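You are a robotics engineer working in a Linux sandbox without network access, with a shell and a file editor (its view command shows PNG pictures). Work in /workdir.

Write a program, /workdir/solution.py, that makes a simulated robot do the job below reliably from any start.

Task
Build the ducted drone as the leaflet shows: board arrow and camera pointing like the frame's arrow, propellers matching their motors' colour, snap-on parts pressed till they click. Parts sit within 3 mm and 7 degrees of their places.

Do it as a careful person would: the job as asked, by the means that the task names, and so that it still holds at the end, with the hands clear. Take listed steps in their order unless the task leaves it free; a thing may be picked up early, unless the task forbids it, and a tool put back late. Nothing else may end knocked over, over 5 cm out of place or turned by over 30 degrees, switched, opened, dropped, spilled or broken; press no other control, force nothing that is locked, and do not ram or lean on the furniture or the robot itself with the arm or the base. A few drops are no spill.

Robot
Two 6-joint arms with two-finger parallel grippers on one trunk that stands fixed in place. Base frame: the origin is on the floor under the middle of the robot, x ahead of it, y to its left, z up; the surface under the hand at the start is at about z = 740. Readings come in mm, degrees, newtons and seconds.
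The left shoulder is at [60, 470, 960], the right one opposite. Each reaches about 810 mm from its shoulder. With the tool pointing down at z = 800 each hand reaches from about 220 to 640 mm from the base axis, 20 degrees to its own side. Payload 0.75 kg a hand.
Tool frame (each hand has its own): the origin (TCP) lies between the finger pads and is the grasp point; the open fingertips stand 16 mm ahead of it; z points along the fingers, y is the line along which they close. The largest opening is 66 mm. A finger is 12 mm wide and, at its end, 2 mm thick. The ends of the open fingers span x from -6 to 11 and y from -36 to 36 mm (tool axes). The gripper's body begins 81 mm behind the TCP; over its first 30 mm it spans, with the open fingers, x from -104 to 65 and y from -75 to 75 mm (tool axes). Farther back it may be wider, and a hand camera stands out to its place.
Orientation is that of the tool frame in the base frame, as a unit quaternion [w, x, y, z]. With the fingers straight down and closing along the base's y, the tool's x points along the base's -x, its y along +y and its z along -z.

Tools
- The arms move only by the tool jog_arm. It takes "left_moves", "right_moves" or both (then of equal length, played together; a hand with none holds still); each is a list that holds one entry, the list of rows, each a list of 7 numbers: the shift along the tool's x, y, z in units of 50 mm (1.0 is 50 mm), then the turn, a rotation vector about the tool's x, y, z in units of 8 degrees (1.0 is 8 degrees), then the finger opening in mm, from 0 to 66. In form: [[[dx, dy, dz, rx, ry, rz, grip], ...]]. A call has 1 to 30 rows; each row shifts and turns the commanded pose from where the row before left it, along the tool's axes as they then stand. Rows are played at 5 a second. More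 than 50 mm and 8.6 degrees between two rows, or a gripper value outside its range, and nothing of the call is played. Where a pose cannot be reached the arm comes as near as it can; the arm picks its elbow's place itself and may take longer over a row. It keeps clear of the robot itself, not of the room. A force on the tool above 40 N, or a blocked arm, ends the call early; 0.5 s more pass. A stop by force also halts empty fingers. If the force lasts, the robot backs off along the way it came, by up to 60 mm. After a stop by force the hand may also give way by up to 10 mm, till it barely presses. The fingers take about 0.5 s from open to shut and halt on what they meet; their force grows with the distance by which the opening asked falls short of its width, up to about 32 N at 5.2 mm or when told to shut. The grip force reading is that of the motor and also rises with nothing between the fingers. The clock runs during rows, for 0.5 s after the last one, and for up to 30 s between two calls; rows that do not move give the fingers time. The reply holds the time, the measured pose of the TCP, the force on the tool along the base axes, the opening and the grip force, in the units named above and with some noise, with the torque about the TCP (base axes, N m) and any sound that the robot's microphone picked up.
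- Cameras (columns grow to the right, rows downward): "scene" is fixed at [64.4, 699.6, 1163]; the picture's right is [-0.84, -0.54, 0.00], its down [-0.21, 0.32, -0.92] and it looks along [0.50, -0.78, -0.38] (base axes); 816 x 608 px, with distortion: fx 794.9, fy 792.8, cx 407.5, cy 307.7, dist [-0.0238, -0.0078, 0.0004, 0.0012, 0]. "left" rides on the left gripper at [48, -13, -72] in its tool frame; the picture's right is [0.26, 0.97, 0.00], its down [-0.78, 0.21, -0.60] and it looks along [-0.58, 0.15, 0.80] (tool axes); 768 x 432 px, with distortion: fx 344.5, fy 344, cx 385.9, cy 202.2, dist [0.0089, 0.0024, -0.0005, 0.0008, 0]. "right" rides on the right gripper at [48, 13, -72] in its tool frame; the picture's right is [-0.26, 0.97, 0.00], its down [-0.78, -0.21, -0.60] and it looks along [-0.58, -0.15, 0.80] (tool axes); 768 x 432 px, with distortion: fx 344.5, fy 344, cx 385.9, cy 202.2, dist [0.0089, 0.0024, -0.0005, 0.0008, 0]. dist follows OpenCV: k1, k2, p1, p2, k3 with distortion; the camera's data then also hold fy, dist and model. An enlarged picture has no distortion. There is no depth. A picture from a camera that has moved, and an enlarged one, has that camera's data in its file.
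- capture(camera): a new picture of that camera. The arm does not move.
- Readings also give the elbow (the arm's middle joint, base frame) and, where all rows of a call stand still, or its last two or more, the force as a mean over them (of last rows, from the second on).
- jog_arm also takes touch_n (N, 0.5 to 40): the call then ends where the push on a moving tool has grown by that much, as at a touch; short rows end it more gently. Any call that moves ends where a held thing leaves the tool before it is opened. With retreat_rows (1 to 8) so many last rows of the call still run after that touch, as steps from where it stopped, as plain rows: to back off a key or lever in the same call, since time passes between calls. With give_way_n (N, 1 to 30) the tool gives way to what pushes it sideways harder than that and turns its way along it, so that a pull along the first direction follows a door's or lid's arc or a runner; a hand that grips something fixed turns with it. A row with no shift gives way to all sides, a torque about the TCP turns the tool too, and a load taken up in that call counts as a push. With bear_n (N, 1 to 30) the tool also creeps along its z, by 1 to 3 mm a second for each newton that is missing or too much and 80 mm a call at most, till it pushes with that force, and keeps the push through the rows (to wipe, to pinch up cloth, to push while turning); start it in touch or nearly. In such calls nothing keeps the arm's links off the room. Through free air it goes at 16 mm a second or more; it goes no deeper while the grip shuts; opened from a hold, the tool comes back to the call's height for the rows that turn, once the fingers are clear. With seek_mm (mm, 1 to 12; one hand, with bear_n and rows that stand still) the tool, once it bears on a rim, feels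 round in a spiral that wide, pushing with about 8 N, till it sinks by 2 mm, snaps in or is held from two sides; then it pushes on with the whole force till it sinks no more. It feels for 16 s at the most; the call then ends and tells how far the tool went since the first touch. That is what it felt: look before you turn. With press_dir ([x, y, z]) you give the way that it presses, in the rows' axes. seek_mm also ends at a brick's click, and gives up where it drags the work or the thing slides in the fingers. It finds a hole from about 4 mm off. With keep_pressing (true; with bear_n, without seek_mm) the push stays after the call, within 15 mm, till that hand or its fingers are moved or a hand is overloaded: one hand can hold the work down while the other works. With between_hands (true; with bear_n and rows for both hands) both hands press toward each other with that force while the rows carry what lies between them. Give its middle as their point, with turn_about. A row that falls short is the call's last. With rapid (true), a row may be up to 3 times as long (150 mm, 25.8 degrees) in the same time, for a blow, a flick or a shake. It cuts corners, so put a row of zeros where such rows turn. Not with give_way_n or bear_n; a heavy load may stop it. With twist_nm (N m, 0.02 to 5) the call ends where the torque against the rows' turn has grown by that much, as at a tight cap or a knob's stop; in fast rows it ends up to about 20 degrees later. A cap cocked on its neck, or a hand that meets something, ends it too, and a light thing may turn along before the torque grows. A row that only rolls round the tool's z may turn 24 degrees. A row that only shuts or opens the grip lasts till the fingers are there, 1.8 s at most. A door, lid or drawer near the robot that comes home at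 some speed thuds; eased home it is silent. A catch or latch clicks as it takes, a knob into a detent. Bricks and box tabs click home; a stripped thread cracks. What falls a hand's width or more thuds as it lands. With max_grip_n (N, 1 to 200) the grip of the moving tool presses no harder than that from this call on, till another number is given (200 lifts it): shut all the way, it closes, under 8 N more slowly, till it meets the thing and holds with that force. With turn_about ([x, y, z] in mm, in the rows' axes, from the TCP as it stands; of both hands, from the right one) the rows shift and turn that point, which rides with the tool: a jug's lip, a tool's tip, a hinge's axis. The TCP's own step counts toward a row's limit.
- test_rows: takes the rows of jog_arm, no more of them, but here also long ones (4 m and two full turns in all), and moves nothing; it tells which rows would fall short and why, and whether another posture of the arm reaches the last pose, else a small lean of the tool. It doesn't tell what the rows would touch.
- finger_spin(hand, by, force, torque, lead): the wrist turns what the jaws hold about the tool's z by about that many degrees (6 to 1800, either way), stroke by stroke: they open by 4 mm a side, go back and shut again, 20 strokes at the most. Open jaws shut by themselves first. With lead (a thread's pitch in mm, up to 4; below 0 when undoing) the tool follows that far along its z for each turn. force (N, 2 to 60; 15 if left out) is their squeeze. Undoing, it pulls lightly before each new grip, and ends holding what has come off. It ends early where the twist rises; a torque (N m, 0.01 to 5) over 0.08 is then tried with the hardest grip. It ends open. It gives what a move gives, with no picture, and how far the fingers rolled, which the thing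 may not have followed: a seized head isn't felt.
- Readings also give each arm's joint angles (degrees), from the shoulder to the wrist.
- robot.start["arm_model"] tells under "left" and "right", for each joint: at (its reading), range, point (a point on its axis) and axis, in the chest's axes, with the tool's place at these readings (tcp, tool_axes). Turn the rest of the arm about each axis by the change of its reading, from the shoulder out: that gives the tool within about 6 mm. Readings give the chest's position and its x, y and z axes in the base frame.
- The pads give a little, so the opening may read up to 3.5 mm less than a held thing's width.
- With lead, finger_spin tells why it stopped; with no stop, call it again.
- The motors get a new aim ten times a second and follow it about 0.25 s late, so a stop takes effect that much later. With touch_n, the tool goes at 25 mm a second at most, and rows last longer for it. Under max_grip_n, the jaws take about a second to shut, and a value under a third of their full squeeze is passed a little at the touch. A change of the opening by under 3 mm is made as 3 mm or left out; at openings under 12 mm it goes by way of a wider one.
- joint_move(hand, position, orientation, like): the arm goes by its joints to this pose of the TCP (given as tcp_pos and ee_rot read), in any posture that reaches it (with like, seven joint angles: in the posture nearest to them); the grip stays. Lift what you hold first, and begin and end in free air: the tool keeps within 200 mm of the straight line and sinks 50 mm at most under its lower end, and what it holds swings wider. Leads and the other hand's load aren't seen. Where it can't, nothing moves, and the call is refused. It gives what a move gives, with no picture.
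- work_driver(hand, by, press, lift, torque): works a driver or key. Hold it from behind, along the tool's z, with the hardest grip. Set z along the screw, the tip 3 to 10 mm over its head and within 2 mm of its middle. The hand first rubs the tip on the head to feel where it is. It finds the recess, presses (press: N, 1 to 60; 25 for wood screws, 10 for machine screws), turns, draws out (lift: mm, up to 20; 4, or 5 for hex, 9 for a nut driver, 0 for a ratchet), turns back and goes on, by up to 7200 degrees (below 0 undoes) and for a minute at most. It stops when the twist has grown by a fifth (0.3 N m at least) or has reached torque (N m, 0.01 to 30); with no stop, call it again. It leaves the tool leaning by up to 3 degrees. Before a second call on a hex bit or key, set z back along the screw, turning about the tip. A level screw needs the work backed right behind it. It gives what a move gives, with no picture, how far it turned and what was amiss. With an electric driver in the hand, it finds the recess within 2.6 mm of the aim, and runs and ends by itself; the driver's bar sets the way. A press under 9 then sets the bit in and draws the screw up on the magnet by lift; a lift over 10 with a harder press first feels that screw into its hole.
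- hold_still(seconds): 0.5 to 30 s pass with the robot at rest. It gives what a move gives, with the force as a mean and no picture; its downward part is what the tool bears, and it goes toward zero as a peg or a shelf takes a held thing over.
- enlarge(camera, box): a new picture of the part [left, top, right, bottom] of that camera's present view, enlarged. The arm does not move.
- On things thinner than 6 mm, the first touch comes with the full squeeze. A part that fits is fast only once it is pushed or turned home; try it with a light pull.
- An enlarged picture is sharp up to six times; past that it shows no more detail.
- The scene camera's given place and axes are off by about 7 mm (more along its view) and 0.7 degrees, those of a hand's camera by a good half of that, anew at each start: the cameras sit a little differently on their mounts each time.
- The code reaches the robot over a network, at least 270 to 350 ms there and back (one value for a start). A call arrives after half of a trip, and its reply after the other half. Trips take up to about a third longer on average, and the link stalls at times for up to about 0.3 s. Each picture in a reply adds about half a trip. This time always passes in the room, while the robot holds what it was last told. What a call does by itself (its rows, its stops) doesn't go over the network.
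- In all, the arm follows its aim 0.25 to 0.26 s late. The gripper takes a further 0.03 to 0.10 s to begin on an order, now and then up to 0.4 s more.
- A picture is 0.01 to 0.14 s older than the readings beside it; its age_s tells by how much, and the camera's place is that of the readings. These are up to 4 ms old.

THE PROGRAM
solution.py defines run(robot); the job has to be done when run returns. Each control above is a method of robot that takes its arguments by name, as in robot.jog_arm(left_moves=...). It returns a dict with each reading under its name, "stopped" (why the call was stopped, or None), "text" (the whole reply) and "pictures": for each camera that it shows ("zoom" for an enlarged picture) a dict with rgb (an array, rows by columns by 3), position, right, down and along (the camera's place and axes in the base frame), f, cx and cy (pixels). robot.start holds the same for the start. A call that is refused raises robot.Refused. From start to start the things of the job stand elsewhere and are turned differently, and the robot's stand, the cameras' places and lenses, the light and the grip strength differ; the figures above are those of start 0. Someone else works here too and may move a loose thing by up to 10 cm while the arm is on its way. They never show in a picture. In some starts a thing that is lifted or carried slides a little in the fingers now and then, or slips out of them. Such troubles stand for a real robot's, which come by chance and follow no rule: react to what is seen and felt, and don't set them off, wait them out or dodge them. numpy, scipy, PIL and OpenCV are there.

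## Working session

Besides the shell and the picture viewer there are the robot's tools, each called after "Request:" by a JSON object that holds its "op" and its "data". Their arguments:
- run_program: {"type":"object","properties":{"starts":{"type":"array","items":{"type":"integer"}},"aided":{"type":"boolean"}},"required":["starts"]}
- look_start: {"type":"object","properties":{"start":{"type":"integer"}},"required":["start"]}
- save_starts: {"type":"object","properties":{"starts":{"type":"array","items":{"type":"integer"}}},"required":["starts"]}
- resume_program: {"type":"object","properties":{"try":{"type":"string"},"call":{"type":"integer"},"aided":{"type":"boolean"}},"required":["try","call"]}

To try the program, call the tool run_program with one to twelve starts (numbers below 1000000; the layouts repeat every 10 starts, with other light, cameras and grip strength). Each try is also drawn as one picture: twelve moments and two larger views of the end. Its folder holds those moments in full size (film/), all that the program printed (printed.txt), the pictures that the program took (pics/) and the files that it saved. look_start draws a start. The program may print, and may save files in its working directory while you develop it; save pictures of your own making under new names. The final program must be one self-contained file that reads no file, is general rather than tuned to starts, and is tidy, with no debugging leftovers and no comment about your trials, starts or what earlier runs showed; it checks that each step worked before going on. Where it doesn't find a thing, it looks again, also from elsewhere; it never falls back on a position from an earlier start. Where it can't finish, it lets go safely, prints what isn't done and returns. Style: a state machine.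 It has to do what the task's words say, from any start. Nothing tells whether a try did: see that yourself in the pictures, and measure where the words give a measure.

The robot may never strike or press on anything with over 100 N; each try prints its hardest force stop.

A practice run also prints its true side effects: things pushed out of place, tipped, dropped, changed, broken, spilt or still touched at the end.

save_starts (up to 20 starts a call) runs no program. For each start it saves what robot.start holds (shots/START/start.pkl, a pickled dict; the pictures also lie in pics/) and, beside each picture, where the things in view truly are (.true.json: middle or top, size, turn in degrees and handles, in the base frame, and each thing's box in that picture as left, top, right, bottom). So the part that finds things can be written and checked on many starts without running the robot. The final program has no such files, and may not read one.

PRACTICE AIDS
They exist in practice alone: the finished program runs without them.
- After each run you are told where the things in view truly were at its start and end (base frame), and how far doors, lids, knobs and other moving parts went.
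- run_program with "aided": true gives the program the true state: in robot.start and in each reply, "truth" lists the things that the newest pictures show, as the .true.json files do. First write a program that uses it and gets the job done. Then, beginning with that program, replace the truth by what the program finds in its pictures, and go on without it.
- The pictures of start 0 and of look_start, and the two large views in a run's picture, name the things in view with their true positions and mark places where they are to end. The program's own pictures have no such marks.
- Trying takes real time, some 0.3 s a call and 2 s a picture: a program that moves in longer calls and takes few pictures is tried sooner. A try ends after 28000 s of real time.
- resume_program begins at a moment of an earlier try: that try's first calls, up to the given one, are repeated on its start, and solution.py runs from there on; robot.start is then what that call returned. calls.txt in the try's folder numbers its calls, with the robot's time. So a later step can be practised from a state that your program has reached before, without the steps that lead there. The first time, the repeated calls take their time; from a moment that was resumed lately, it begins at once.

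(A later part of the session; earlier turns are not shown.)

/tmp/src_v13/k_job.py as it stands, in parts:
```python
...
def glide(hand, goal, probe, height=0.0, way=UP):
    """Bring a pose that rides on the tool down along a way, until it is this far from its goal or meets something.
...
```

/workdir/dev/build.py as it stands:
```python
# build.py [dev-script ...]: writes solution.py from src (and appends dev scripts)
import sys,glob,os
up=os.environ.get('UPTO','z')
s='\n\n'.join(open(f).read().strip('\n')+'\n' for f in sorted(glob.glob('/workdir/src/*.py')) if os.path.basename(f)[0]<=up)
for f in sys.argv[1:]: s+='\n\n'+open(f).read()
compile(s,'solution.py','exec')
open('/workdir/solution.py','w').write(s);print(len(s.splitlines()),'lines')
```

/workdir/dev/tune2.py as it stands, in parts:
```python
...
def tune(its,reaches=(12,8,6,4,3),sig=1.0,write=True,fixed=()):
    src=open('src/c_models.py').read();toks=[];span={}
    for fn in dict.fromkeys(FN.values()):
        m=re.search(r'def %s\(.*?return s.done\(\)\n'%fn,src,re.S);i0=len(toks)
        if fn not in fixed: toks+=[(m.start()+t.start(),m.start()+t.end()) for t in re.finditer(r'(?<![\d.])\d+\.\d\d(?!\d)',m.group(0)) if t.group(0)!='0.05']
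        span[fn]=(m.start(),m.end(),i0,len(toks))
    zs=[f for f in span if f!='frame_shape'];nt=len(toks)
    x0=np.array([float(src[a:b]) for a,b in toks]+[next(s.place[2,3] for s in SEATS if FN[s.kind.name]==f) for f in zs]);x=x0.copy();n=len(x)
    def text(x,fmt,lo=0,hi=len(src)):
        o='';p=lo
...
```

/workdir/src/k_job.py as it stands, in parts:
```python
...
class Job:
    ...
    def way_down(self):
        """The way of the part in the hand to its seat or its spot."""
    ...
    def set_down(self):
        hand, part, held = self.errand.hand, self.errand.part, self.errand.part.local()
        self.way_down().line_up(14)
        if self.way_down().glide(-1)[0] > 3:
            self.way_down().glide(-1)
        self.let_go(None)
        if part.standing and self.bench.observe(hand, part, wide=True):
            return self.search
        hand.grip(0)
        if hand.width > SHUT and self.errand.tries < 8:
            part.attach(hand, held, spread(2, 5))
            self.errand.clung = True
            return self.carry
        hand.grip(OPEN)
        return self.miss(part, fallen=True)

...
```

```bash
cd /workdir; cat src/i_bench.py
```

```text
# ---------------------------------------------------------------- finding and following the parts

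CORNER, EXTENT, CELL = np.array([150.0, -650.0]), (360, 560), 2.0  # the top view of the bench, x by y


def cell_places(height):
    x, y = np.meshgrid(*(CORNER[k] + CELL * np.arange(EXTENT[k]) for k in (0, 1)), indexing="ij")
    return np.stack([x, y, np.full(EXTENT, TABLE + height)], -1)


def paint_misfits(view, hidden):
    """For each paint and pixel, how unlikely the one is at the other."""
    colour = tint(view.rgb)
    colour[..., 2] -= np.median(colour[~hidden, 2])
    misfits = []
    for red, blue, red_spread, blue_spread, wall, top, _ in TINTS:
        spreads = np.float32([red_spread + 0.02, blue_spread + 0.02, 0.35])
        misfit = (((colour - np.float32([red, blue, wall + top / 2])) / spreads) ** 2).sum(-1)
        misfits.append(misfit + np.log(spreads.prod()))
    return np.array(misfits)


def ring_response(brightness, clear, radius):
    """How much of a circle round each cell is lined by edges."""
    dx, dy = (cv2.Sobel(brightness, cv2.CV_32F, *order) / 8 * clear for order in ((0, 1), (1, 0)))
    strength = dx ** 2 + dy ** 2 + 0.015 ** 2
    half = int(radius / CELL) + 4
    x, y = np.mgrid[-half:half + 1, -half:half + 1] * CELL
    ring = np.exp(-((np.hypot(x, y) - radius) / 3) ** 2)
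    ring, angle = ring / ring.sum(), 2 * np.arctan2(y, x)
    return (cv2.filter2D((dx ** 2 - dy ** 2) / strength, -1, ring * np.cos(angle))
            + cv2.filter2D(2 * dx * dy / strength, -1, ring * np.sin(angle)))


def hints(view, camera, paints, hidden, part):
    """Points of the camera's frame where the picture hints at a part, the likeliest first."""
    kind = part.kind
    points = carry(inverse(camera), cell_places(kind.paint_height))
    pixels = view.project(points)
    clear = view.contains(pixels) & (points[..., 2] > 60) & (sample(np.float32(hidden), pixels) == 0)
    responses = []
    if kind is DUCT:
        inner = cv2.erode(np.float32(clear), np.ones((3, 3)))
        responses.append(ring_response(sample(tint(view.rgb)[..., 2], pixels), inner, kind.radius - 1) - 0.2)
    if kind is not DUCT or part.fallen:
        painted = sample(np.float32(paints == PAINTS.index(kind.paint)), pixels) * clear
        responses.append(cv2.GaussianBlur(painted, (0, 0), kind.radius * 0.42 / CELL) - (0.04 if part.fallen else 0.14))
    found = []
    for response in responses:
        peaks = (response >= cv2.dilate(response, np.ones((13, 13)))) & (response > 0) & (norm(points) < 520)
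        found += list(points[peaks][np.argsort(-response[peaks])[:kind.count + 5]])
    if not part.fallen or part.last_place is None:
        return found
    origin = carry(inverse(camera), part.last_place)
    if kind.radius > 40 and origin[2] > 60 and view.contains(view.project(origin), 60):
        found = [origin] + [point for point in found if norm(point - origin) > 20]
    return sorted(found, key=lambda point: norm(point - origin))


def distinct(kind, fits):
    """Some fits, given as (quality, pose), with the best first and without those that are much like a better one."""
    kept = []
    for quality, T in sorted(fits, key=lambda fit: -fit[0]):
        if quality > 0 and not any(kind.alike(T, other) for _, other in kept):
            kept.append((quality, T))
    return kept


def picture_noise(view, T, size):
    """What a fitted pose errs by however sharp the fit is, most of all in the distance that its size tells."""
    along = np.r_[T[:3, 3] * (0.003 + 0.6 * T[2, 3] / (view.f * size)), 0, 0, 0]
    return spread(0.06, 0.15) + np.outer(along, along)


class Bench:
    """The hands, the parts that they have found, and those that they have yet to find."""

    def __init__(self, robot):
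        self.belief, self.parts = Belief(), []
        self.lost = [Part(kind, self.belief) for kind in KINDS for _ in range(kind.count)]
        self.left, self.right = (Hand(robot, side, self.belief) for side in ("left", "right"))
        self.squeeze = 0  # by so many mm the fingers may push other parts aside, where there is no other way

    def lose(self, part, fallen=False):
        if part in self.parts:
            T = part.pose()
            part.last_place = np.r_[T[:2, 3], TABLE + part.kind.paint_height]
            part.oriented, part.fallen = not part.kind.lookalikes, fallen
            part.stand(T)
            self.parts.remove(part)
            self.lost.append(part)

    def find(self, part):
        self.lost.remove(part)
        self.parts.append(part)

    def held_by(self, holder):
        return [part for part in self.parts if part.holder is holder]

    def load(self, hand):
        return [member for part in self.held_by(hand) for member in self.group(part)[0]]

    def group(self, part, without=None):
        """A part with what it holds, and their shapes in its axes."""
        riders = [other for other in self.held_by(part) if other is not without]
        return [part] + riders, [(part.kind.shape, np.eye(4))] + [(other.kind.shape, other.local()) for other in riders]

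    def bodies(self, hand, point, reach, without=()):
        """The known parts within reach of a point, in the frame of a hand's camera."""
        world = inverse(hand.camera())
        return [(part.kind.shape, world @ part.pose()) for part in self.parts
                if part not in without and norm(part.place() - point) < reach]

    def scenery(self, hand, subjects):
        """All that may hide the subjects from a hand's camera."""
        return hand.fingers_in_view() + self.bodies(hand, subjects[0].place(), 200, subjects)

    def track(self, hand, view, part, span=0.0, turns=(np.zeros(3),), without=None, least=SEEN):
        """Fit a part and what it holds to a picture and learn from that. True if it was seen.

        With a span, it is also looked for that many mm round its place, in these turns about its holder's axes.
        """
        def in_camera():
            return inverse(hand.camera()) @ part.pose()

        group, members = self.group(part, without)
        others, up, anchor = self.scenery(hand, group), hand.camera()[2, :3], part.anchor
        anchors, guesses = [nudged(anchor, np.r_[0, 0, 0, swing]) for swing in turns], []
        for part.anchor in anchors:
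            guesses.append(in_camera())
        depth = guesses[0][2, 3]
        starts = [(0, 0, guesses[0])] + (scan(view, members, guesses, others, up, span)[:3] if span else [])
        best, quality = None, least
        for _, number, start in starts if depth > 40 else []:
            part.anchor = anchors[number]
            guess, slope, before = self.belief.predict(in_camera)
            before = before + picture_noise(view, guess, part.kind.size)
            fit = Fit(view, members, guess, before, others, up, (int(np.clip(3 * view.f / depth, 8, 24)), 7, 4), start)
            fit = fit.improved() if span and quality < SURE else fit
            step = gap(fit.pose, guess)
            if fit.quality > quality and fit.count >= 40 and step @ np.linalg.solve(before, step) < 40:
                anchor, quality, best = part.anchor, fit.quality, (slope, step, before, fit.covariance)
        part.anchor = anchor
        if best:
            self.belief.absorb(*best)
            if part.holder is None and not part.standing:
                self.settle(part)
        return best is not None

    def beneath(self, part):
        """The relief of the other parts that a part may rest on."""
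        free = self.load(self.left) + self.load(self.right) + self.group(part)[0]
        return Relief(clouds(other for other in self.parts if other not in free), 6)

    def settle(self, part):
        """A tumbled part does not reach into the table, and touches it unless it lies on another."""
        cloud = carry(part.pose(), part.kind.cloud)
        lowest, height = pose(part.kind.cloud[cloud[:, 2].argmin()]), TABLE + part.kind.feet
        if cloud[:, 2].min() < height or self.beneath(part).clearance(cloud) > 4:
            self.belief.pin_height(lambda: part.pose() @ lowest, height, 0.4)

    def uncertainty(self, hand, part):
        """By about how many mm a part may be off from where a hand expects it."""
        _, _, covariance = self.belief.predict(lambda: inverse(hand.camera()) @ part.pose())
        return np.sqrt(np.linalg.eigvalsh(covariance[:3, :3])[-1])

    def observe(self, hand, part, without=None, wide=False):
        """Take a picture of a part and track it; where that fails, allow for its having been pushed or slid."""
        points = part.kind.shape.points
        if not wide and self.track(hand, hand.picture(carry(part.pose(), points)), part, without=without, least=SURE):
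            return True
        angles = np.array([0, -10, 10, -20, 20, -30, 30, -40, 40]) * DEG
        if part.holder is hand:
            span, turns = 8, np.r_[np.outer(angles, SIDEWAYS), np.outer(angles[1:], part.local()[:3, 2])]
        else:
            span, turns = min(16 + 2 * self.uncertainty(hand, part), 45), np.outer(angles, UP)
        part.doubt(span / 2, 8)
        return self.track(hand, hand.picture(carry(part.pose(), points), border=span + 4), part, span, turns, without)

    def mispainted(self, hand, view, part, poses):
        """For some poses of a part: how many square mm of a picture do not show the paints that they then should."""
        pixels = np.mgrid[0:view.width:3, 0:view.height:3].reshape(2, -1).T
        misfits = paint_misfits(view, np.zeros(view.rgb.shape[:2], bool))[:, pixels[:, 1], pixels[:, 0]]
        misfits = np.minimum(misfits - misfits.min(0), 8) / 8
        world, (group, members) = inverse(hand.camera()), self.group(part)
        others = hand.fingers_in_view() + self.bodies(hand, poses[0][:3, 3], 200, group)
        paints = [cast(view, [(shape, world @ T @ M) for shape, M in members] + others, pixels)[2] for T in poses]
        return np.take_along_axis(misfits, np.array(paints), 0).sum(1) * (3 * (world @ poses[0])[2, 3] / view.f) ** 2

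    def orient(self, hand, part):
        """Of the turns in which a part has much the same outline, take the one whose paints are clearly seen."""
        view = hand.picture(carry(part.pose(), part.kind.shape.points))
        turns = [level(0, 0, 0, angle * DEG) for angle in (0, *part.kind.lookalikes)]
        areas = self.mispainted(hand, view, part, [part.pose() @ swing for swing in turns])
        best, second = np.argsort(areas)[:2]
        if best:
            part.anchor = part.anchor @ turns[best]
            part.doubt(2, 4)
        part.oriented = areas[second] - areas[best] > 12

    def unexplained(self, hand, view):
        """The paints of a picture apart from those of the known parts, and where the hand and its load hide it."""
        hidden, world = np.zeros(view.rgb.shape[:2], np.uint8), inverse(hand.camera())
        for shape, T in hand.fingers_in_view() + [(part.kind.shape, world @ part.pose()) for part in self.load(hand)]:
            hull = cv2.convexHull(np.clip(view.project(carry(T, shape.points)), -3e4, 3e4).astype(np.int32))
            cv2.fillConvexPoly(hidden, hull, 1)
        hidden = cv2.dilate(hidden, np.ones((9, 9))) > 0
        paints = np.where(hidden, GROUND, paint_misfits(view, hidden)[:PAINTS.index("gold")].argmin(0))
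        rows, columns = np.mgrid[0:view.height:2, 0:view.width:2]
        known = hand.fingers_in_view() + self.bodies(hand, hand.camera()[:3, 3], 520)
        expected = cast(view, known, np.c_[columns.ravel(), rows.ravel()])[2].reshape(rows.shape)
        expected = np.where(expected == PAINTS.index("gloss"), PAINTS.index("black"), expected)
        for paint in np.unique(expected):
            mask = cv2.resize(cv2.dilate(np.uint8(expected == paint), np.ones((3, 3))), paints.shape[::-1])
            paints[(paints == paint) & (mask > 0)] = GROUND
        return paints, hidden

    def discover(self, hand):
        """Look for the missing parts in a hand's present view. Gives a fallen one's possible poses, if any are seen."""
        for part in self.held_by(None):
            seen = carry(inverse(hand.camera()), part.place())
            if hand.lens.contains(hand.lens.project(seen), 20) and 60 < seen[2] and self.uncertainty(hand, part) > 6:
                self.observe(hand, part, wide=True)
        view = hand.picture()
        paints, hidden = self.unexplained(hand, view)
        missing = {part.kind: part for part in sorted(self.lost, key=lambda part: part.fallen)}
        points = {kind: hints(view, hand.camera(), paints, hidden, part) for kind, part in missing.items()}
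        standing = [(kind, point) for kind in missing if not missing[kind].fallen for point in points[kind]]
        for kind, point in sorted(standing, key=lambda hint: norm(hint[1])):
            part = next((part for part in self.lost if part.kind is kind), None)
            if part and self.examine(hand, view, part, point):
                self.find(part)
        for kind, part in missing.items():
            suspects = self.suspect(hand, part, points[kind]) if part.fallen else None
            if suspects:
                return part, suspects
        return None

    def taken(self, part, T):
        """Whether another part of the same kind is known to stand where a part would be at a pose."""
        return any(norm(other.place() - T[:3, 3]) < (1.2 * part.kind.radius if part.kind is DUCT else 16)
                   for other in self.parts if other.kind is part.kind)

    def examine(self, hand, view, part, point):
        """Try a standing part where a ray of the picture hints at one. True if a closer look agrees."""
        camera, kind = hand.camera(), part.kind
        part.stand(pose(on_level(camera, point, TABLE + kind.paint_height)))
        if self.taken(part, part.pose()):
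            return False
        world, yaws = inverse(camera), kind.yaws(9)
        guesses = [world @ kind.standing(*part.place()[:2], yaw) for yaw in yaws]
        group, members = self.group(part)
        results = scan(view, members, guesses, self.scenery(hand, group), world[:3, 2], 6 + 0.3 * kind.radius)
        if not results or results[0][0] < 0.25:
            return False
        part.stand(pose(on_level(camera, results[0][2][:3, 3], TABLE + kind.feet)))
        if self.taken(part, part.pose()):
            return False
        close = hand.picture(carry(part.pose(), kind.shape.points), border=14)
        return self.track(hand, close, part, 10, yaws[:, None] * UP) and not self.taken(part, part.pose())

    def suspect(self, hand, part, points):
        """The poses in which a fallen part might lie at some hints, as (quality, pose) with the best first."""
        fits = []
        for point in points[:4]:
            fits = distinct(part.kind, fits + self.poses_at(hand, part, point))
            if fits and fits[0][0] > SURE:
                break
        if not fits or fits[0][0] < 0.34:
            return []
        return [(quality, T) for quality, T in fits if quality > 0.28 and norm(T[:3, 3] - fits[0][1][:3, 3]) < 70][:6]

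    def poses_at(self, hand, part, point):
        """Try a part in all attitudes where a ray hints at it, and vary the best. Gives (quality, pose), best first."""
        kind, camera = part.kind, hand.camera()
        world, (group, members) = inverse(camera), self.group(part)
        span, spot = 8 + 0.6 * kind.radius, on_level(camera, point, TABLE + 20)
        view = hand.picture(spot + (1.4 * kind.size + span) * np.r_[np.eye(3)[:2], -np.eye(3)[:2]])
        known, random = self.bodies(hand, spot, 200, group), np.random.default_rng(0)

        def tried(poses, span, density, count):
            guesses = [world @ T for T in poses]
            results = scan(view, members, guesses, hand.fingers_in_view(), world[:3, 2], span, density, known)
            return [self.try_pose(hand, view, part, camera @ T, spread(12, 15)) for _, _, T in results[:count]]

        def placed(rotation, lift):
            mark = rotation[:, 2] * kind.paint_height
            return pose(on_level(camera, point, kind.resting(0, 0, rotation)[2, 3] + mark[2] + lift) - mark, rotation)

        def varied(T):
            step = np.r_[unit(T[:3, 3] - camera[:3, 3]) * random.normal(0, 7), random.normal(0, 9 * DEG, 3)]
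            return nudged(T @ level(0, 0, 0, random.uniform(-45, 45) * DEG * (kind is DUCT)), step)

        crowded = any(norm(other.place() - spot) < other.kind.radius + kind.size + 15 for other in self.parts)
        fits = tried([placed(turn(UP * yaw), 0) for yaw in kind.yaws(6)], span, 1.4, 3)
        poses = [placed(rotation, lift) for rotation in kind.attitudes() for lift in ((6, 28) if crowded else (0,))]
        fits += tried(poses, span, 6.5 / np.sqrt(kind.size), 24)
        for _ in range(3):
            fits = distinct(kind, fits)
            if fits and 0.15 < fits[0][0] < 0.7:
                fits += [fit for _, T in fits[:3] for fit in tried([varied(T) for _ in range(40)], 9, 1.4, 3)]
        fits += [self.try_pose(hand, view, part, T, spread(6, 6), 3) for _, T in distinct(kind, fits)[:2]]
        return distinct(kind, fits)

    def try_pose(self, hand, view, part, T, doubt, span=0.0):
        """Fit a part to a picture and learn nothing. Gives a quality, 0 where it cannot rest, and the pose."""
        camera, (group, members) = hand.camera(), self.group(part)
        guess, up = inverse(camera) @ T, camera[2, :3]
        others = hand.fingers_in_view() + self.bodies(hand, T[:3, 3], 150, group)
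        start = (scan(view, members, [guess], others, up, span) if span else []) or [(0, 0, guess)]
        reach = int(np.clip(4 * view.f / max(guess[2, 3], 40), 8, 28))
        fit = Fit(view, members, guess, doubt, others, up, (reach, reach // 2 + 2, 7, 4), start[0][2])
        fit = fit.improved() if span else fit
        T = camera @ fit.pose
        cloud = carry(T, part.kind.cloud)
        rests = cloud[:, 2].min() > TABLE - 8 and self.beneath(part).clearance(cloud, 0) < 7 + part.kind.feet
        doubled = any(part.kind.alike(T, other.pose(), 12) for other in self.parts if other.kind is part.kind)
        if not fit.quality or not rests or doubled:
            return 0.0, T
        length = fit.outline.clarity.sum() * 3 * guess[2, 3] / view.f
        in_view = view.contains(view.project(carry(fit.pose, part.kind.cloud[::20]))).mean()
        return fit.quality * length / (length + 0.6 * part.kind.size) * min(in_view / 0.7, 1), T

    def confirm(self, hand, part, suspects):
        """Look at a fallen part's possible poses from another side, and take the best if that fits here too."""
        kind = part.kind
        view = hand.picture(np.concatenate([carry(T, kind.shape.points) for _, T in suspects[:3]]), border=14)
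        trials = [(first, *self.try_pose(hand, view, part, T, spread(6, 6), 12)) for first, T in suspects]
        areas = self.mispainted(hand, view, part, [T for _, _, T in trials])
        merits = [first + second for first, second, _ in trials] - np.minimum((areas - areas.min()) / 500, 0.2)
        first, second, T = trials[np.argmax(merits)]
        if second < 0.33 or first + second < 0.76:
            return
        if lean_of(T) < 5 * DEG and abs(T[2, 3] - TABLE - kind.feet) < 3:
            part.stand(T)
        else:
            part.attach(None, T, spread(10, 6))
        if self.track(hand, view, part):
            self.find(part)


def on_level(camera, point, z):
    """Where a camera's ray through a point of its own frame meets a height."""
    ray = camera[:3, :3] @ point
    return camera[:3, 3] + ray * (z - camera[2, 3]) / min(ray[2], -1e-6)
```

```bash
cd /workdir; cp -r src /tmp/src_028; python3 - <<'E'
p='src/k_job.py';s=open(p).read()
a="""        if self.way_down().glide(-1)[0] > 3:
            self.way_down().glide(-1)
"""
b="""        if self.way_down().glide(-0.3)[0] > 3:
            self.way_down().glide(-0.3)
"""
assert a in s
open(p,'w').write(s.replace(a,b))
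p='src/c_models.py';s=open(p).read()
print(repr(s[:200]))
E
python3 dev/build.py; awk 'length>120' solution.py | wc -l; grep -n "open(\|pickle\|truth\|imwrite\|time\.\|TODO\|debug" solution.py; python3 -m pyflakes solution.py 2>&1 | head; sed -n 170,190p solution.py; md5sum solution.py
```

```text
'# Every part has its origin under its middle, x along the drone\'s arrow and z up.\nMOTORS = [((54, 58), "green"), ((54, -58), "orange"), ((-54, 58), "orange"), ((-54, -58), "green")]\nFLIP = level(0, 0,'
2285 lines
0
python3.13: No module named pyflakes
    def cloud(self, spacing):
        """Points all over the surface and along the sharp edges."""
        random = np.random.default_rng(0)
        a, b, c = self.points[self.triangles].transpose(1, 0, 2)
        area = norm(np.cross(b - a, c - a)) / 2
        which = random.choice(len(area), int(area.sum() / spacing ** 2), p=area / area.sum())
        u, v, w = random.dirichlet((1, 1, 1), len(which)).T[..., None]
        lines = [np.linspace(p, q, int(norm(q - p) / spacing) + 2)[:-1] for p, q in self.points[self.edges[self.sharp]]]
        return np.concatenate([u * a[which] + v * b[which] + w * c[which], *lines])


# Every part has its origin under its middle, x along the drone's arrow and z up.
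MOTORS = [((54, 58), "green"), ((54, -58), "orange"), ((-54, 58), "orange"), ((-54, -58), "green")]
FLIP = level(0, 0, 0, np.pi)


def frame_shape():
    s = Shape()
    under, deck, plate, pin = 0.32, 3.68, 9.24, 12.94
    for (x, y), colour in MOTORS:
        flange, boss, base, bell, shaft = 13.78, 10.16, 8.54, 8.58, 1.98
bbd6906c97e3803df9f8d2c2ea76d7b7  solution.py
```

```bash
cd /workdir; sed -i '1i # ---------------------------------------------------------------- the models' src/c_models.py; python3 dev/build.py; python3 - <<'E'
import ast,re
s=open('/workdir/solution.py').read()
t=ast.parse(s)
names=[n.name for n in ast.walk(t) if isinstance(n,(ast.FunctionDef,ast.ClassDef))]
names+=[x.id for n in t.body if isinstance(n,ast.Assign) for tt in n.targets for x in ast.walk(tt) if isinstance(x,ast.Name)]
for n in sorted(set(names)):
    if len(re.findall(r'\b'+n+r'\b',s))<2: print('unused',n)
E
md5sum solution.py; cp solution.py /tmp/final_a.py
```

```text
2286 lines
unused __getitem__
e37dae47ced49a9a0c37ff6cfbffad6d  solution.py
```

Request:
{"op": "run_program", "data": {"starts": [100,101,102,103,104,105,106,107,108,109,113,115]}}

```text
start 100: the program ran to its end; ended at 1939 s after 1306 calls; force stops 0; side effects: none; picture: runs/029_start100/film.png
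truly, at the start (base frame, mm): ducted drone frame middle [528.0, -92.0, 756.0], turned -90.0 degrees; flight board middle [426.0, -342.0, 746.0], turned -57.0 degrees; propeller duct middle [377.0, 72.0, 753.0], turned -97.0 degrees; propeller duct middle [385.0, -189.0, 753.0], turned -73.0 degrees; propeller duct middle [618.0, -285.0, 753.0], turned -90.0 degrees; propeller duct middle [545.0, 60.0, 753.0], turned -61.0 degrees; push-on propeller middle [428.0, 254.0, 748.0], turned -90.0 degrees; push-on propeller middle [579.0, 239.0, 748.0], turned -93.0 degrees; push-on propeller middle [636.0, 209.0, 748.0], turned -112.0 degrees; push-on propeller middle [521.0, 200.0, 748.0], turned -127.0 degrees; camera canopy middle [683.0, -406.0, 754.0], turned -90.0 degrees; clip-in battery middle [515.0, -414.0, 749.0], turned -4.0 degrees; video antenna middle [708.0, 199.0, 762.0], turned -86.0 degrees; thumb nut middle [450.0, 337.0, 746.0], turned -90.0 degrees; spacer middle [450.0, 387.0, 752.0], turned -90.0 degrees; thumb nut middle [508.0, 337.0, 746.0], turned -90.0 degrees
truly, at the end (base frame, mm): ducted drone frame middle [425.0, -170.0, 756.0], turned -52.0 degrees; propeller duct middle [503.0, -183.0, 760.0], turned -142.0 degrees; propeller duct middle [346.0, -157.0, 760.0], turned 38.0 degrees; propeller duct middle [432.0, -92.0, 760.0], turned -142.0 degrees; push-on propeller middle [346.0, -157.0, 772.0], turned 127.0 degrees; push-on propeller middle [432.0, -92.0, 772.0], turned 128.0 degrees; push-on propeller middle [503.0, -183.0, 772.0], turned 127.0 degrees; push-on propeller middle [417.0, -249.0, 772.0], turned 129.0 degrees; camera canopy middle [424.0, -171.0, 762.0], turned -52.0 degrees; clip-in battery middle [425.0,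 -170.0, 780.0], turned -52.0 degrees; video antenna middle [463.0, -141.0, 770.0], turned -179.0 degrees; spacer middle [450.0, 387.0, 752.0], turned -90.0 degrees; thumb nut middle [450.0, 337.0, 746.0], turned -90.0 degrees; top plate middle [480.0, 475.0, 748.0], turned -95.0 degrees; spacer middle [508.0, 387.0, 752.0], turned -90.0 degrees; thumb nut middle [508.0, 337.0, 746.0], turned -90.0 degrees
The drone is built.

start 101: the program ran to its end; ended at 2140 s after 1347 calls; force stops 0; side effects: none; picture: runs/029_start101/film.png
truly, at the start (base frame, mm): ducted drone frame middle [569.0, -67.0, 756.0], turned -87.0 degrees; flight board middle [467.0, -438.0, 746.0], turned -65.0 degrees; propeller duct middle [441.0, 78.0, 753.0], turned -105.0 degrees; propeller duct middle [453.0, -256.0, 753.0], turned -80.0 degrees; propeller duct middle [599.0, -266.0, 753.0], turned -89.0 degrees; propeller duct middle [566.0, 97.0, 753.0], turned -68.0 degrees; push-on propeller middle [455.0, 263.0, 748.0], turned -86.0 degrees; push-on propeller middle [580.0, 255.0, 748.0], turned -115.0 degrees; push-on propeller middle [660.0, 179.0, 748.0], turned -108.0 degrees; push-on propeller middle [421.0, 207.0, 748.0], turned -87.0 degrees; camera canopy middle [583.0, -395.0, 754.0], turned -110.0 degrees; clip-in battery middle [502.0, -362.0, 749.0], turned 16.0 degrees; video antenna middle [722.0, 244.0, 762.0], turned -120.0 degrees; thumb nut middle [450.0, 337.0, 746.0], turned -90.0 degrees; thumb nut middle [508.0, 337.0, 746.0], turned -90.0 degrees; spacer middle [450.0, 387.0, 752.0], turned -90.0 degrees
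truly, at the end (base frame, mm): ducted drone frame middle [422.0, -169.0, 756.0], turned -51.0 degrees; propeller duct middle [501.0, -181.0, 760.0], turned -141.0 degrees; propeller duct middle [417.0, -248.0, 760.0], turned -51.0 degrees; propeller duct middle [344.0, -158.0, 760.0], turned -51.0 degrees; propeller duct middle [428.0, -90.0, 760.0], turned -141.0 degrees; push-on propeller middle [344.0, -158.0, 772.0], turned 129.0 degrees; push-on propeller middle [428.0, -90.0, 772.0], turned 130.0 degrees; push-on propeller middle [501.0, -181.0, 772.0], turned 128.0 degrees; push-on propeller middle [417.0, -248.0, 772.0], turned 129.0 degrees; camera canopy middle [422.0, -170.0, 762.0], turned -51.0 degrees; clip-in battery middle [422.0, -169.0, 780.0], turned 129.0 degrees; video antenna middle [460.0, -139.0, 770.0], turned 105.0 degrees; spacer middle [450.0, 387.0, 752.0], turned -90.0 degrees; thumb nut middle [450.0, 337.0, 746.0], turned -90.0 degrees; spacer middle [508.0, 387.0, 752.0], turned -90.0 degrees; top plate middle [480.0, 475.0, 748.0], turned -95.0 degrees
Setback: the fingers did not get down round the green propeller
The drone is built.

start 102: the program ran to its end; ended at 2040 s after 1308 calls; force stops 0; side effects: none; picture: runs/029_start102/film.png
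truly, at the start (base frame, mm): ducted drone frame middle [555.0, -118.0, 756.0], turned -95.0 degrees; flight board middle [468.0, -388.0, 746.0], turned -72.0 degrees; propeller duct middle [367.0, 0.0, 753.0], turned -73.0 degrees; propeller duct middle [372.0, -217.0, 753.0], turned -120.0 degrees; propeller duct middle [634.0, -310.0, 753.0], turned -91.0 degrees; propeller duct middle [654.0, 93.0, 753.0], turned -80.0 degrees; push-on propeller middle [460.0, 124.0, 748.0], turned -79.0 degrees; push-on propeller middle [676.0, 214.0, 748.0], turned -81.0 degrees; push-on propeller middle [601.0, 208.0, 748.0], turned -79.0 degrees; push-on propeller middle [462.0, 218.0, 748.0], turned -67.0 degrees; camera canopy middle [631.0, -398.0, 754.0], turned -104.0 degrees; clip-in battery middle [530.0, -399.0, 749.0], turned -4.0 degrees; video antenna middle [570.0, 135.0, 762.0], turned -122.0 degrees; thumb nut middle [450.0, 337.0, 746.0], turned -90.0 degrees; thumb nut middle [508.0, 337.0, 746.0], turned -90.0 degrees; spacer middle [450.0, 387.0, 752.0], turned -90.0 degrees
truly, at the end (base frame, mm): ducted drone frame middle [423.0, -174.0, 756.0], turned -51.0 degrees; propeller duct middle [418.0, -253.0, 760.0], turned -140.0 degrees; propeller duct middle [344.0, -164.0, 760.0], turned -141.0 degrees; propeller duct middle [501.0, -185.0, 760.0], turned -51.0 degrees; propeller duct middle [428.0, -95.0, 760.0], turned -141.0 degrees; push-on propeller middle [344.0, -164.0, 772.0], turned 128.0 degrees; push-on propeller middle [428.0, -95.0, 772.0], turned 130.0 degrees; push-on propeller middle [501.0, -185.0, 772.0], turned 129.0 degrees; push-on propeller middle [418.0, -253.0, 772.0], turned 130.0 degrees; camera canopy middle [422.0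, -175.0, 762.0], turned -51.0 degrees; clip-in battery middle [423.0, -174.0, 780.0], turned -51.0 degrees; video antenna middle [461.0, -143.0, 770.0], turned 122.0 degrees; spacer middle [450.0, 387.0, 752.0], turned -90.0 degrees; thumb nut middle [450.0, 337.0, 746.0], turned -90.0 degrees; top plate middle [480.0, 475.0, 748.0], turned -95.0 degrees; spacer middle [508.0, 387.0, 752.0], turned -90.0 degrees
Setback: the fingers did not get down round the duct
The drone is built.

start 103: the program ran to its end; ended at 1930 s after 1277 calls; force stops 0; side effects: none; picture: runs/029_start103/film.png
truly, at the start (base frame, mm): ducted drone frame middle [566.0, -56.0, 756.0], turned -108.0 degrees; flight board middle [449.0, -356.0, 746.0], turned -84.0 degrees; propeller duct middle [393.0, 67.0, 753.0], turned -92.0 degrees; propeller duct middle [394.0, -173.0, 753.0], turned -57.0 degrees; propeller duct middle [592.0, -249.0, 753.0], turned -116.0 degrees; propeller duct middle [630.0, 99.0, 753.0], turned -86.0 degrees; push-on propeller middle [452.0, 166.0, 748.0], turned -107.0 degrees; push-on propeller middle [579.0, 246.0, 748.0], turned -106.0 degrees; push-on propeller middle [644.0, 218.0, 748.0], turned -102.0 degrees; push-on propeller middle [530.0, 141.0, 748.0], turned -76.0 degrees; camera canopy middle [614.0, -356.0, 754.0], turned -102.0 degrees; clip-in battery middle [527.0, -423.0, 749.0], turned -10.0 degrees; video antenna middle [712.0, 208.0, 762.0], turned -76.0 degrees; thumb nut middle [450.0, 337.0, 746.0], turned -90.0 degrees; spacer middle [450.0, 387.0, 752.0], turned -90.0 degrees; thumb nut middle [508.0, 337.0, 746.0], turned -90.0 degrees
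truly, at the end (base frame, mm): ducted drone frame middle [412.0, -178.0, 756.0], turned -50.0 degrees; propeller duct middle [491.0, -187.0, 760.0], turned -140.0 degrees; propeller duct middle [409.0, -257.0, 760.0], turned -50.0 degrees; propeller duct middle [334.0, -169.0, 760.0], turned -139.0 degrees; propeller duct middle [416.0, -99.0, 760.0], turned -140.0 degrees; push-on propeller middle [334.0, -169.0, 772.0], turned 130.0 degrees; push-on propeller middle [409.0, -257.0, 772.0], turned 130.0 degrees; push-on propeller middle [491.0, -187.0, 772.0], turned 130.0 degrees; push-on propeller middle [416.0, -99.0, 772.0], turned 131.0 degrees; camera canopy middle [412.0, -179.0, 762.0], turned -50.0 degrees; clip-in battery middle [412.0, -178.0, 780.0], turned -50.0 degrees; video antenna middle [450.0, -146.0, 770.0], turned -124.0 degrees; spacer middle [450.0, 387.0, 752.0], turned -90.0 degrees; thumb nut middle [450.0, 337.0, 746.0], turned -90.0 degrees; top plate middle [480.0, 475.0, 748.0], turned -95.0 degrees; spacer middle [508.0, 387.0, 752.0], turned -90.0 degrees
Setback: the fingers did not get down round the orange propeller
The drone is built.

start 104: the program ran to its end; ended at 1978 s after 1309 calls; force stops 0; side effects: none; picture: runs/029_start104/film.png
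truly, at the start (base frame, mm): ducted drone frame middle [531.0, -91.0, 756.0], turned -72.0 degrees; flight board middle [461.0, -423.0, 746.0], turned -55.0 degrees; propeller duct middle [477.0, 100.0, 753.0], turned -82.0 degrees; propeller duct middle [462.0, -289.0, 753.0], turned -76.0 degrees; propeller duct middle [652.0, -268.0, 753.0], turned -99.0 degrees; propeller duct middle [649.0, 67.0, 753.0], turned -80.0 degrees; push-on propeller middle [353.0, 142.0, 748.0], turned -113.0 degrees; push-on propeller middle [456.0, 228.0, 748.0], turned -74.0 degrees; push-on propeller middle [649.0, 202.0, 748.0], turned -79.0 degrees; push-on propeller middle [553.0, 250.0, 748.0], turned -71.0 degrees; camera canopy middle [632.0, -401.0, 754.0], turned -84.0 degrees; clip-in battery middle [520.0, -418.0, 749.0], turned 7.0 degrees; video antenna middle [553.0, 145.0, 762.0], turned -69.0 degrees; thumb nut middle [450.0, 337.0, 746.0], turned -90.0 degrees; thumb nut middle [508.0, 337.0, 746.0], turned -90.0 degrees; spacer middle [450.0, 387.0, 752.0], turned -90.0 degrees
truly, at the end (base frame, mm): ducted drone frame middle [412.0, -179.0, 756.0], turned -49.0 degrees; propeller duct middle [333.0, -170.0, 760.0], turned -140.0 degrees; propeller duct middle [409.0, -258.0, 760.0], turned -49.0 degrees; propeller duct middle [491.0, -187.0, 760.0], turned -50.0 degrees; propeller duct middle [415.0, -100.0, 760.0], turned -140.0 degrees; push-on propeller middle [333.0, -170.0, 772.0], turned 130.0 degrees; push-on propeller middle [409.0, -258.0, 772.0], turned 131.0 degrees; push-on propeller middle [491.0, -187.0, 772.0], turned 130.0 degrees; push-on propeller middle [415.0, -100.0, 772.0], turned 131.0 degrees; camera canopy middle [412.0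, -179.0, 762.0], turned -49.0 degrees; clip-in battery middle [412.0, -179.0, 780.0], turned 131.0 degrees; video antenna middle [449.0, -147.0, 770.0], turned -124.0 degrees; spacer middle [450.0, 387.0, 752.0], turned -90.0 degrees; thumb nut middle [450.0, 337.0, 746.0], turned -90.0 degrees; top plate middle [480.0, 475.0, 748.0], turned -95.0 degrees; spacer middle [508.0, 387.0, 752.0], turned -90.0 degrees
Setback: the arm was stopped: stopped in row 13 (left hand): the held thing left the tool; the commanded pose is now the measured one
The drone is built.

start 105: the program ran to its end; ended at 2147 s after 1413 calls; force stops 0; side effects: none; picture: runs/029_start105/film.png
truly, at the start (base frame, mm): ducted drone frame middle [561.0, -122.0, 756.0], turned -91.0 degrees; flight board middle [324.0, -356.0, 746.0], turned -79.0 degrees; propeller duct middle [398.0, 54.0, 753.0], turned -67.0 degrees; propeller duct middle [402.0, -255.0, 753.0], turned -68.0 degrees; propeller duct middle [578.0, -258.0, 753.0], turned -92.0 degrees; propeller duct middle [520.0, 81.0, 753.0], turned -76.0 degrees; push-on propeller middle [322.0, 196.0, 748.0], turned -50.0 degrees; push-on propeller middle [607.0, 242.0, 748.0], turned -98.0 degrees; push-on propeller middle [612.0, 90.0, 748.0], turned -101.0 degrees; push-on propeller middle [479.0, 225.0, 748.0], turned -109.0 degrees; camera canopy middle [610.0, -416.0, 754.0], turned -89.0 degrees; clip-in battery middle [547.0, -366.0, 749.0], turned 6.0 degrees; video antenna middle [662.0, 257.0, 762.0], turned -63.0 degrees; thumb nut middle [450.0, 337.0, 746.0], turned -90.0 degrees; thumb nut middle [508.0, 337.0, 746.0], turned -90.0 degrees; spacer middle [450.0, 387.0, 752.0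], turned -90.0 degrees
truly, at the end (base frame, mm): ducted drone frame middle [417.0, -167.0, 756.0], turned -49.0 degrees; propeller duct middle [496.0, -175.0, 760.0], turned -139.0 degrees; propeller duct middle [338.0, -158.0, 760.0], turned -49.0 degrees; propeller duct middle [414.0, -246.0, 760.0], turned -49.0 degrees; propeller duct middle [420.0, -88.0, 760.0], turned -48.0 degrees; push-on propeller middle [338.0, -158.0, 772.0], turned 131.0 degrees; push-on propeller middle [420.0, -88.0, 772.0], turned 132.0 degrees; push-on propeller middle [496.0, -175.0, 772.0], turned 131.0 degrees; push-on propeller middle [414.0, -246.0, 772.0], turned 131.0 degrees; camera canopy middle [416.0, -167.0, 762.0], turned -49.0 degrees; clip-in battery middle [417.0, -167.0, 780.0], turned -49.0 degrees; video antenna middle [454.0, -135.0, 770.0], turned -108.0 degrees; spacer middle [450.0, 387.0, 752.0], turned -90.0 degrees; thumb nut middle [450.0, 337.0, 746.0], turned -90.0 degrees; top plate middle [480.0, 475.0, 748.0], turned -95.0 degrees; spacer middle [508.0, 387.0, 752.0], turned -90.0 degrees
The drone is built.

start 106: the program ran to its end; ended at 2172 s after 1400 calls; force stops 0; side effects: none; picture: runs/029_start106/film.png
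truly, at the start (base frame, mm): ducted drone frame middle [524.0, -111.0, 756.0], turned -86.0 degrees; flight board middle [324.0, -291.0, 746.0], turned -79.0 degrees; propeller duct middle [439.0, 102.0, 753.0], turned -65.0 degrees; propeller duct middle [490.0, -264.0, 753.0], turned -66.0 degrees; propeller duct middle [676.0, -264.0, 753.0], turned -98.0 degrees; propeller duct middle [573.0, 108.0, 753.0], turned -103.0 degrees; push-on propeller middle [358.0, 222.0, 748.0], turned -91.0 degrees; push-on propeller middle [571.0, 213.0, 748.0], turned -90.0 degrees; push-on propeller middle [620.0, 216.0, 748.0], turned -89.0 degrees; push-on propeller middle [468.0, 240.0, 748.0], turned -101.0 degrees; camera canopy middle [607.0, -360.0, 754.0], turned -82.0 degrees; clip-in battery middle [504.0, -418.0, 749.0], turned -13.0 degrees; video antenna middle [678.0, 191.0, 762.0], turned -68.0 degrees; thumb nut middle [450.0, 337.0, 746.0], turned -90.0 degrees; spacer middle [450.0, 387.0, 752.0], turned -90.0 degrees; thumb nut middle [508.0, 337.0, 746.0], turned -90.0 degrees
truly, at the end (base frame, mm): ducted drone frame middle [413.0, -176.0, 756.0], turned -51.0 degrees; propeller duct middle [334.0, -166.0, 760.0], turned -141.0 degrees; propeller duct middle [408.0, -255.0, 760.0], turned -50.0 degrees; propeller duct middle [417.0, -97.0, 760.0], turned -51.0 degrees; propeller duct middle [491.0, -187.0, 760.0], turned -141.0 degrees; push-on propeller middle [334.0, -166.0, 772.0], turned 129.0 degrees; push-on propeller middle [417.0, -97.0, 772.0], turned 130.0 degrees; push-on propeller middle [491.0, -187.0, 772.0], turned 129.0 degrees; push-on propeller middle [408.0, -255.0, 772.0], turned 130.0 degrees; camera canopy middle [412.0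, -177.0, 762.0], turned -51.0 degrees; clip-in battery middle [413.0, -176.0, 780.0], turned -51.0 degrees; video antenna middle [450.0, -145.0, 770.0], turned -179.0 degrees; spacer middle [450.0, 387.0, 752.0], turned -90.0 degrees; thumb nut middle [450.0, 337.0, 746.0], turned -90.0 degrees; top plate middle [480.0, 475.0, 748.0], turned -95.0 degrees; spacer middle [508.0, 387.0, 752.0], turned -90.0 degrees
The drone is built.

start 107: the program ran to its end; ended at 1995 s after 1297 calls; force stops 0; side effects: none; picture: runs/029_start107/film.png
truly, at the start (base frame, mm): ducted drone frame middle [587.0, -107.0, 756.0], turned -75.0 degrees; flight board middle [496.0, -429.0, 746.0], turned -104.0 degrees; propeller duct middle [500.0, 65.0, 753.0], turned -112.0 degrees; propeller duct middle [418.0, -257.0, 753.0], turned -114.0 degrees; propeller duct middle [624.0, -265.0, 753.0], turned -96.0 degrees; propeller duct middle [637.0, 60.0, 753.0], turned -92.0 degrees; push-on propeller middle [423.0, 239.0, 748.0], turned -111.0 degrees; push-on propeller middle [553.0, 258.0, 748.0], turned -78.0 degrees; push-on propeller middle [623.0, 240.0, 748.0], turned -67.0 degrees; push-on propeller middle [501.0, 195.0, 748.0], turned -111.0 degrees; camera canopy middle [645.0, -353.0, 754.0], turned -84.0 degrees; clip-in battery middle [553.0, -395.0, 749.0], turned 25.0 degrees; video antenna middle [656.0, 176.0, 762.0], turned -118.0 degrees; thumb nut middle [450.0, 337.0, 746.0], turned -90.0 degrees; thumb nut middle [508.0, 337.0, 746.0], turned -90.0 degrees; spacer middle [450.0, 387.0, 752.0], turned -90.0 degrees
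truly, at the end (base frame, mm): ducted drone frame middle [414.0, -175.0, 756.0], turned -50.0 degrees; propeller duct middle [493.0, -185.0, 760.0], turned -140.0 degrees; propeller duct middle [410.0, -254.0, 760.0], turned -140.0 degrees; propeller duct middle [335.0, -166.0, 760.0], turned 130.0 degrees; propeller duct middle [418.0, -96.0, 760.0], turned -140.0 degrees; push-on propeller middle [335.0, -166.0, 772.0], turned 130.0 degrees; push-on propeller middle [418.0, -96.0, 772.0], turned 131.0 degrees; push-on propeller middle [493.0, -185.0, 772.0], turned 130.0 degrees; push-on propeller middle [410.0, -254.0, 772.0], turned 131.0 degrees; camera canopy middle [413.0, -176.0, 762.0], turned -50.0 degrees; clip-in battery middle [414.0, -175.0, 780.0], turned 130.0 degrees; video antenna middle [451.0, -144.0, 770.0], turned 146.0 degrees; spacer middle [450.0, 387.0, 752.0], turned -90.0 degrees; thumb nut middle [450.0, 337.0, 746.0], turned -90.0 degrees; top plate middle [480.0, 475.0, 748.0], turned -95.0 degrees; spacer middle [508.0, 387.0, 752.0], turned -90.0 degrees
The drone is built.

start 108: the program ran to its end; ended at 2857 s after 1888 calls; force stops 1, the hardest at 40 N; side effects: none; picture: runs/029_start108/film.png
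truly, at the start (base frame, mm): ducted drone frame middle [539.0, -114.0, 756.0], turned -54.0 degrees; flight board middle [550.0, -440.0, 746.0], turned -94.0 degrees; propeller duct middle [501.0, 55.0, 753.0], turned -80.0 degrees; propeller duct middle [469.0, -291.0, 753.0], turned -85.0 degrees; propeller duct middle [629.0, -292.0, 753.0], turned -104.0 degrees; propeller duct middle [637.0, 71.0, 753.0], turned -101.0 degrees; push-on propeller middle [395.0, 112.0, 748.0], turned -84.0 degrees; push-on propeller middle [443.0, 215.0, 748.0], turned -103.0 degrees; push-on propeller middle [672.0, 192.0, 748.0], turned -103.0 degrees; push-on propeller middle [527.0, 164.0, 748.0], turned -99.0 degrees; camera canopy middle [685.0, -413.0, 754.0], turned -99.0 degrees; clip-in battery middle [546.0, -369.0, 749.0], turned 1.0 degrees; video antenna middle [601.0, 145.0, 762.0], turned -78.0 degrees; thumb nut middle [450.0, 337.0, 746.0], turned -90.0 degrees; thumb nut middle [508.0, 337.0, 746.0], turned -90.0 degrees; spacer middle [450.0, 387.0, 752.0], turned -90.0 degrees
truly, at the end (base frame, mm): ducted drone frame middle [391.0, -164.0, 756.0], turned -50.0 degrees; propeller duct middle [470.0, -174.0, 760.0], turned -51.0 degrees; propeller duct middle [387.0, -244.0, 760.0], turned -50.0 degrees; propeller duct middle [313.0, -155.0, 760.0], turned 39.0 degrees; propeller duct middle [395.0, -85.0, 760.0], turned 130.0 degrees; push-on propeller middle [313.0, -155.0, 772.0], turned 130.0 degrees; push-on propeller middle [387.0, -244.0, 772.0], turned 130.0 degrees; push-on propeller middle [470.0, -174.0, 772.0], turned 130.0 degrees; push-on propeller middle [395.0, -85.0, 772.0], turned 130.0 degrees; camera canopy middle [391.0, -165.0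, 762.0], turned -50.0 degrees; clip-in battery middle [391.0, -164.0, 780.0], turned -50.0 degrees; video antenna middle [429.0, -133.0, 770.0], turned -110.0 degrees; spacer middle [450.0, 387.0, 752.0], turned -90.0 degrees; thumb nut middle [450.0, 337.0, 746.0], turned -90.0 degrees; top plate middle [480.0, 475.0, 748.0], turned -95.0 degrees; spacer middle [508.0, 387.0, 752.0], turned -90.0 degrees
The drone is built.

start 109: the program ran to its end; ended at 2700 s after 1624 calls; force stops 0; side effects: none; picture: runs/029_start109/film.png
truly, at the start (base frame, mm): ducted drone frame middle [568.0, -104.0, 756.0], turned -106.0 degrees; flight board middle [365.0, -378.0, 746.0], turned -47.0 degrees; propeller duct middle [471.0, 88.0, 753.0], turned -68.0 degrees; propeller duct middle [407.0, -259.0, 753.0], turned -86.0 degrees; propeller duct middle [528.0, -268.0, 753.0], turned -51.0 degrees; propeller duct middle [602.0, 115.0, 753.0], turned -91.0 degrees; push-on propeller middle [368.0, 140.0, 748.0], turned -123.0 degrees; push-on propeller middle [549.0, 214.0, 748.0], turned -94.0 degrees; push-on propeller middle [605.0, 228.0, 748.0], turned -94.0 degrees; push-on propeller middle [466.0, 208.0, 748.0], turned -112.0 degrees; camera canopy middle [720.0, -379.0, 754.0], turned -77.0 degrees; clip-in battery middle [543.0, -429.0, 749.0], turned 13.0 degrees; video antenna middle [663.0, 228.0, 762.0], turned -118.0 degrees; thumb nut middle [450.0, 337.0, 746.0], turned -90.0 degrees
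truly, at the end (base frame, mm): ducted drone frame middle [404.0, -171.0, 756.0], turned -49.0 degrees; propeller duct middle [483.0, -179.0, 760.0], turned -138.0 degrees; propeller duct middle [325.0, -162.0, 760.0], turned -50.0 degrees; propeller duct middle [401.0, -250.0, 760.0], turned 132.0 degrees; propeller duct middle [407.0, -92.0, 760.0], turned -49.0 degrees; push-on propeller middle [325.0, -162.0, 772.0], turned 131.0 degrees; push-on propeller middle [407.0, -92.0, 772.0], turned 132.0 degrees; push-on propeller middle [483.0, -179.0, 772.0], turned 131.0 degrees; push-on propeller middle [401.0, -250.0, 772.0], turned 132.0 degrees; camera canopy middle [403.0, -171.0, 762.0], turned -49.0 degrees; clip-in battery middle [404.0, -171.0, 780.0], turned 131.0 degrees; video antenna middle [441.0, -139.0, 770.0], turned 161.0 degrees; spacer middle [450.0, 387.0, 752.0], turned -90.0 degrees; thumb nut middle [450.0, 337.0, 746.0], turned -90.0 degrees; top plate middle [480.0, 475.0, 748.0], turned -95.0 degrees; spacer middle [508.0, 387.0, 752.0], turned -90.0 degrees
The drone is built.

start 113: the program ran to its end; ended at 1989 s after 1327 calls; force stops 0; side effects: none; picture: runs/029_start113/film.png
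truly, at the start (base frame, mm): ducted drone frame middle [566.0, -56.0, 756.0], turned -108.0 degrees; flight board middle [449.0, -356.0, 746.0], turned -84.0 degrees; propeller duct middle [393.0, 67.0, 753.0], turned -92.0 degrees; propeller duct middle [394.0, -173.0, 753.0], turned -57.0 degrees; propeller duct middle [592.0, -249.0, 753.0], turned -116.0 degrees; propeller duct middle [630.0, 99.0, 753.0], turned -86.0 degrees; push-on propeller middle [452.0, 166.0, 748.0], turned -107.0 degrees; push-on propeller middle [579.0, 246.0, 748.0], turned -106.0 degrees; push-on propeller middle [644.0, 218.0, 748.0], turned -102.0 degrees; push-on propeller middle [530.0, 141.0, 748.0], turned -76.0 degrees; camera canopy middle [614.0, -356.0, 754.0], turned -102.0 degrees; clip-in battery middle [527.0, -423.0, 749.0], turned -10.0 degrees; video antenna middle [712.0, 208.0, 762.0], turned -76.0 degrees; thumb nut middle [450.0, 337.0, 746.0], turned -90.0 degrees; thumb nut middle [508.0, 337.0, 746.0], turned -90.0 degrees; spacer middle [450.0, 387.0, 752.0], turned -90.0 degrees
truly, at the end (base frame, mm): ducted drone frame middle [430.0, -179.0, 756.0], turned -50.0 degrees; propeller duct middle [508.0, -188.0, 760.0], turned -139.0 degrees; propeller duct middle [426.0, -258.0, 760.0], turned -50.0 degrees; propeller duct middle [351.0, -170.0, 760.0], turned -140.0 degrees; propeller duct middle [433.0, -100.0, 760.0], turned -139.0 degrees; push-on propeller middle [351.0, -170.0, 772.0], turned 130.0 degrees; push-on propeller middle [426.0, -258.0, 772.0], turned 131.0 degrees; push-on propeller middle [508.0, -188.0, 772.0], turned 130.0 degrees; push-on propeller middle [433.0, -100.0, 772.0], turned 131.0 degrees; camera canopy middle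 [429.0, -180.0, 762.0], turned -50.0 degrees; clip-in battery middle [430.0, -179.0, 780.0], turned -49.0 degrees; video antenna middle [467.0, -148.0, 770.0], turned 175.0 degrees; spacer middle [450.0, 387.0, 752.0], turned -90.0 degrees; thumb nut middle [450.0, 337.0, 746.0], turned -90.0 degrees; spacer middle [508.0, 387.0, 752.0], turned -90.0 degrees; top plate middle [480.0, 475.0, 748.0], turned -95.0 degrees
The drone is built.

start 115: the program ran to its end; ended at 2063 s after 1412 calls; force stops 0; side effects: none; picture: runs/029_start115/film.png
truly, at the start (base frame, mm): ducted drone frame middle [561.0, -122.0, 756.0], turned -91.0 degrees; flight board middle [324.0, -356.0, 746.0], turned -79.0 degrees; propeller duct middle [398.0, 54.0, 753.0], turned -67.0 degrees; propeller duct middle [402.0, -255.0, 753.0], turned -68.0 degrees; propeller duct middle [578.0, -258.0, 753.0], turned -92.0 degrees; propeller duct middle [520.0, 81.0, 753.0], turned -76.0 degrees; push-on propeller middle [322.0, 196.0, 748.0], turned -50.0 degrees; push-on propeller middle [607.0, 242.0, 748.0], turned -98.0 degrees; push-on propeller middle [612.0, 90.0, 748.0], turned -101.0 degrees; push-on propeller middle [479.0, 225.0, 748.0], turned -109.0 degrees; camera canopy middle [610.0, -416.0, 754.0], turned -89.0 degrees; clip-in battery middle [547.0, -366.0, 749.0], turned 6.0 degrees; video antenna middle [662.0, 257.0, 762.0], turned -63.0 degrees; motor arm middle [450.0, 875.0, 760.0], turned 90.0 degrees; motor arm middle [518.0, 893.0, 760.0], turned -90.0 degrees; bottom plate middle [549.0, 665.0, 765.0], turned -90.0 degrees
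truly, at the end (base frame, mm): ducted drone frame middle [430.0, -183.0, 756.0], turned -58.0 degrees; propeller duct middle [506.0, -204.0, 760.0], turned -58.0 degrees; propeller duct middle [353.0, -162.0, 760.0], turned -58.0 degrees; propeller duct middle [414.0, -261.0, 760.0], turned -58.0 degrees; propeller duct middle [445.0, -105.0, 760.0], turned -58.0 degrees; push-on propeller middle [353.0, -162.0, 772.0], turned 122.0 degrees; push-on propeller middle [445.0, -105.0, 772.0], turned -57.0 degrees; push-on propeller middle [506.0, -204.0, 772.0], turned 122.0 degrees; push-on propeller middle [414.0, -261.0, 772.0], turned 122.0 degrees; camera canopy middle [429.0, -183.0, 762.0], turned -58.0 degrees; clip-in battery middle [430.0, -183.0, 780.0], turned -58.0 degrees; video antenna middle [471.0, -157.0, 770.0], turned -128.0 degrees; spacer middle [450.0, 387.0, 752.0], turned -90.0 degrees; thumb nut middle [450.0, 337.0, 746.0], turned -90.0 degrees; top plate middle [480.0, 475.0, 748.0], turned -95.0 degrees; spacer middle [508.0, 387.0, 752.0], turned -90.0 degrees
Setback: the fingers did not get down round the frame
Setback: the fingers did not get down round the green propeller
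Setback: the fingers did not get down round the antenna
The drone is built.
```

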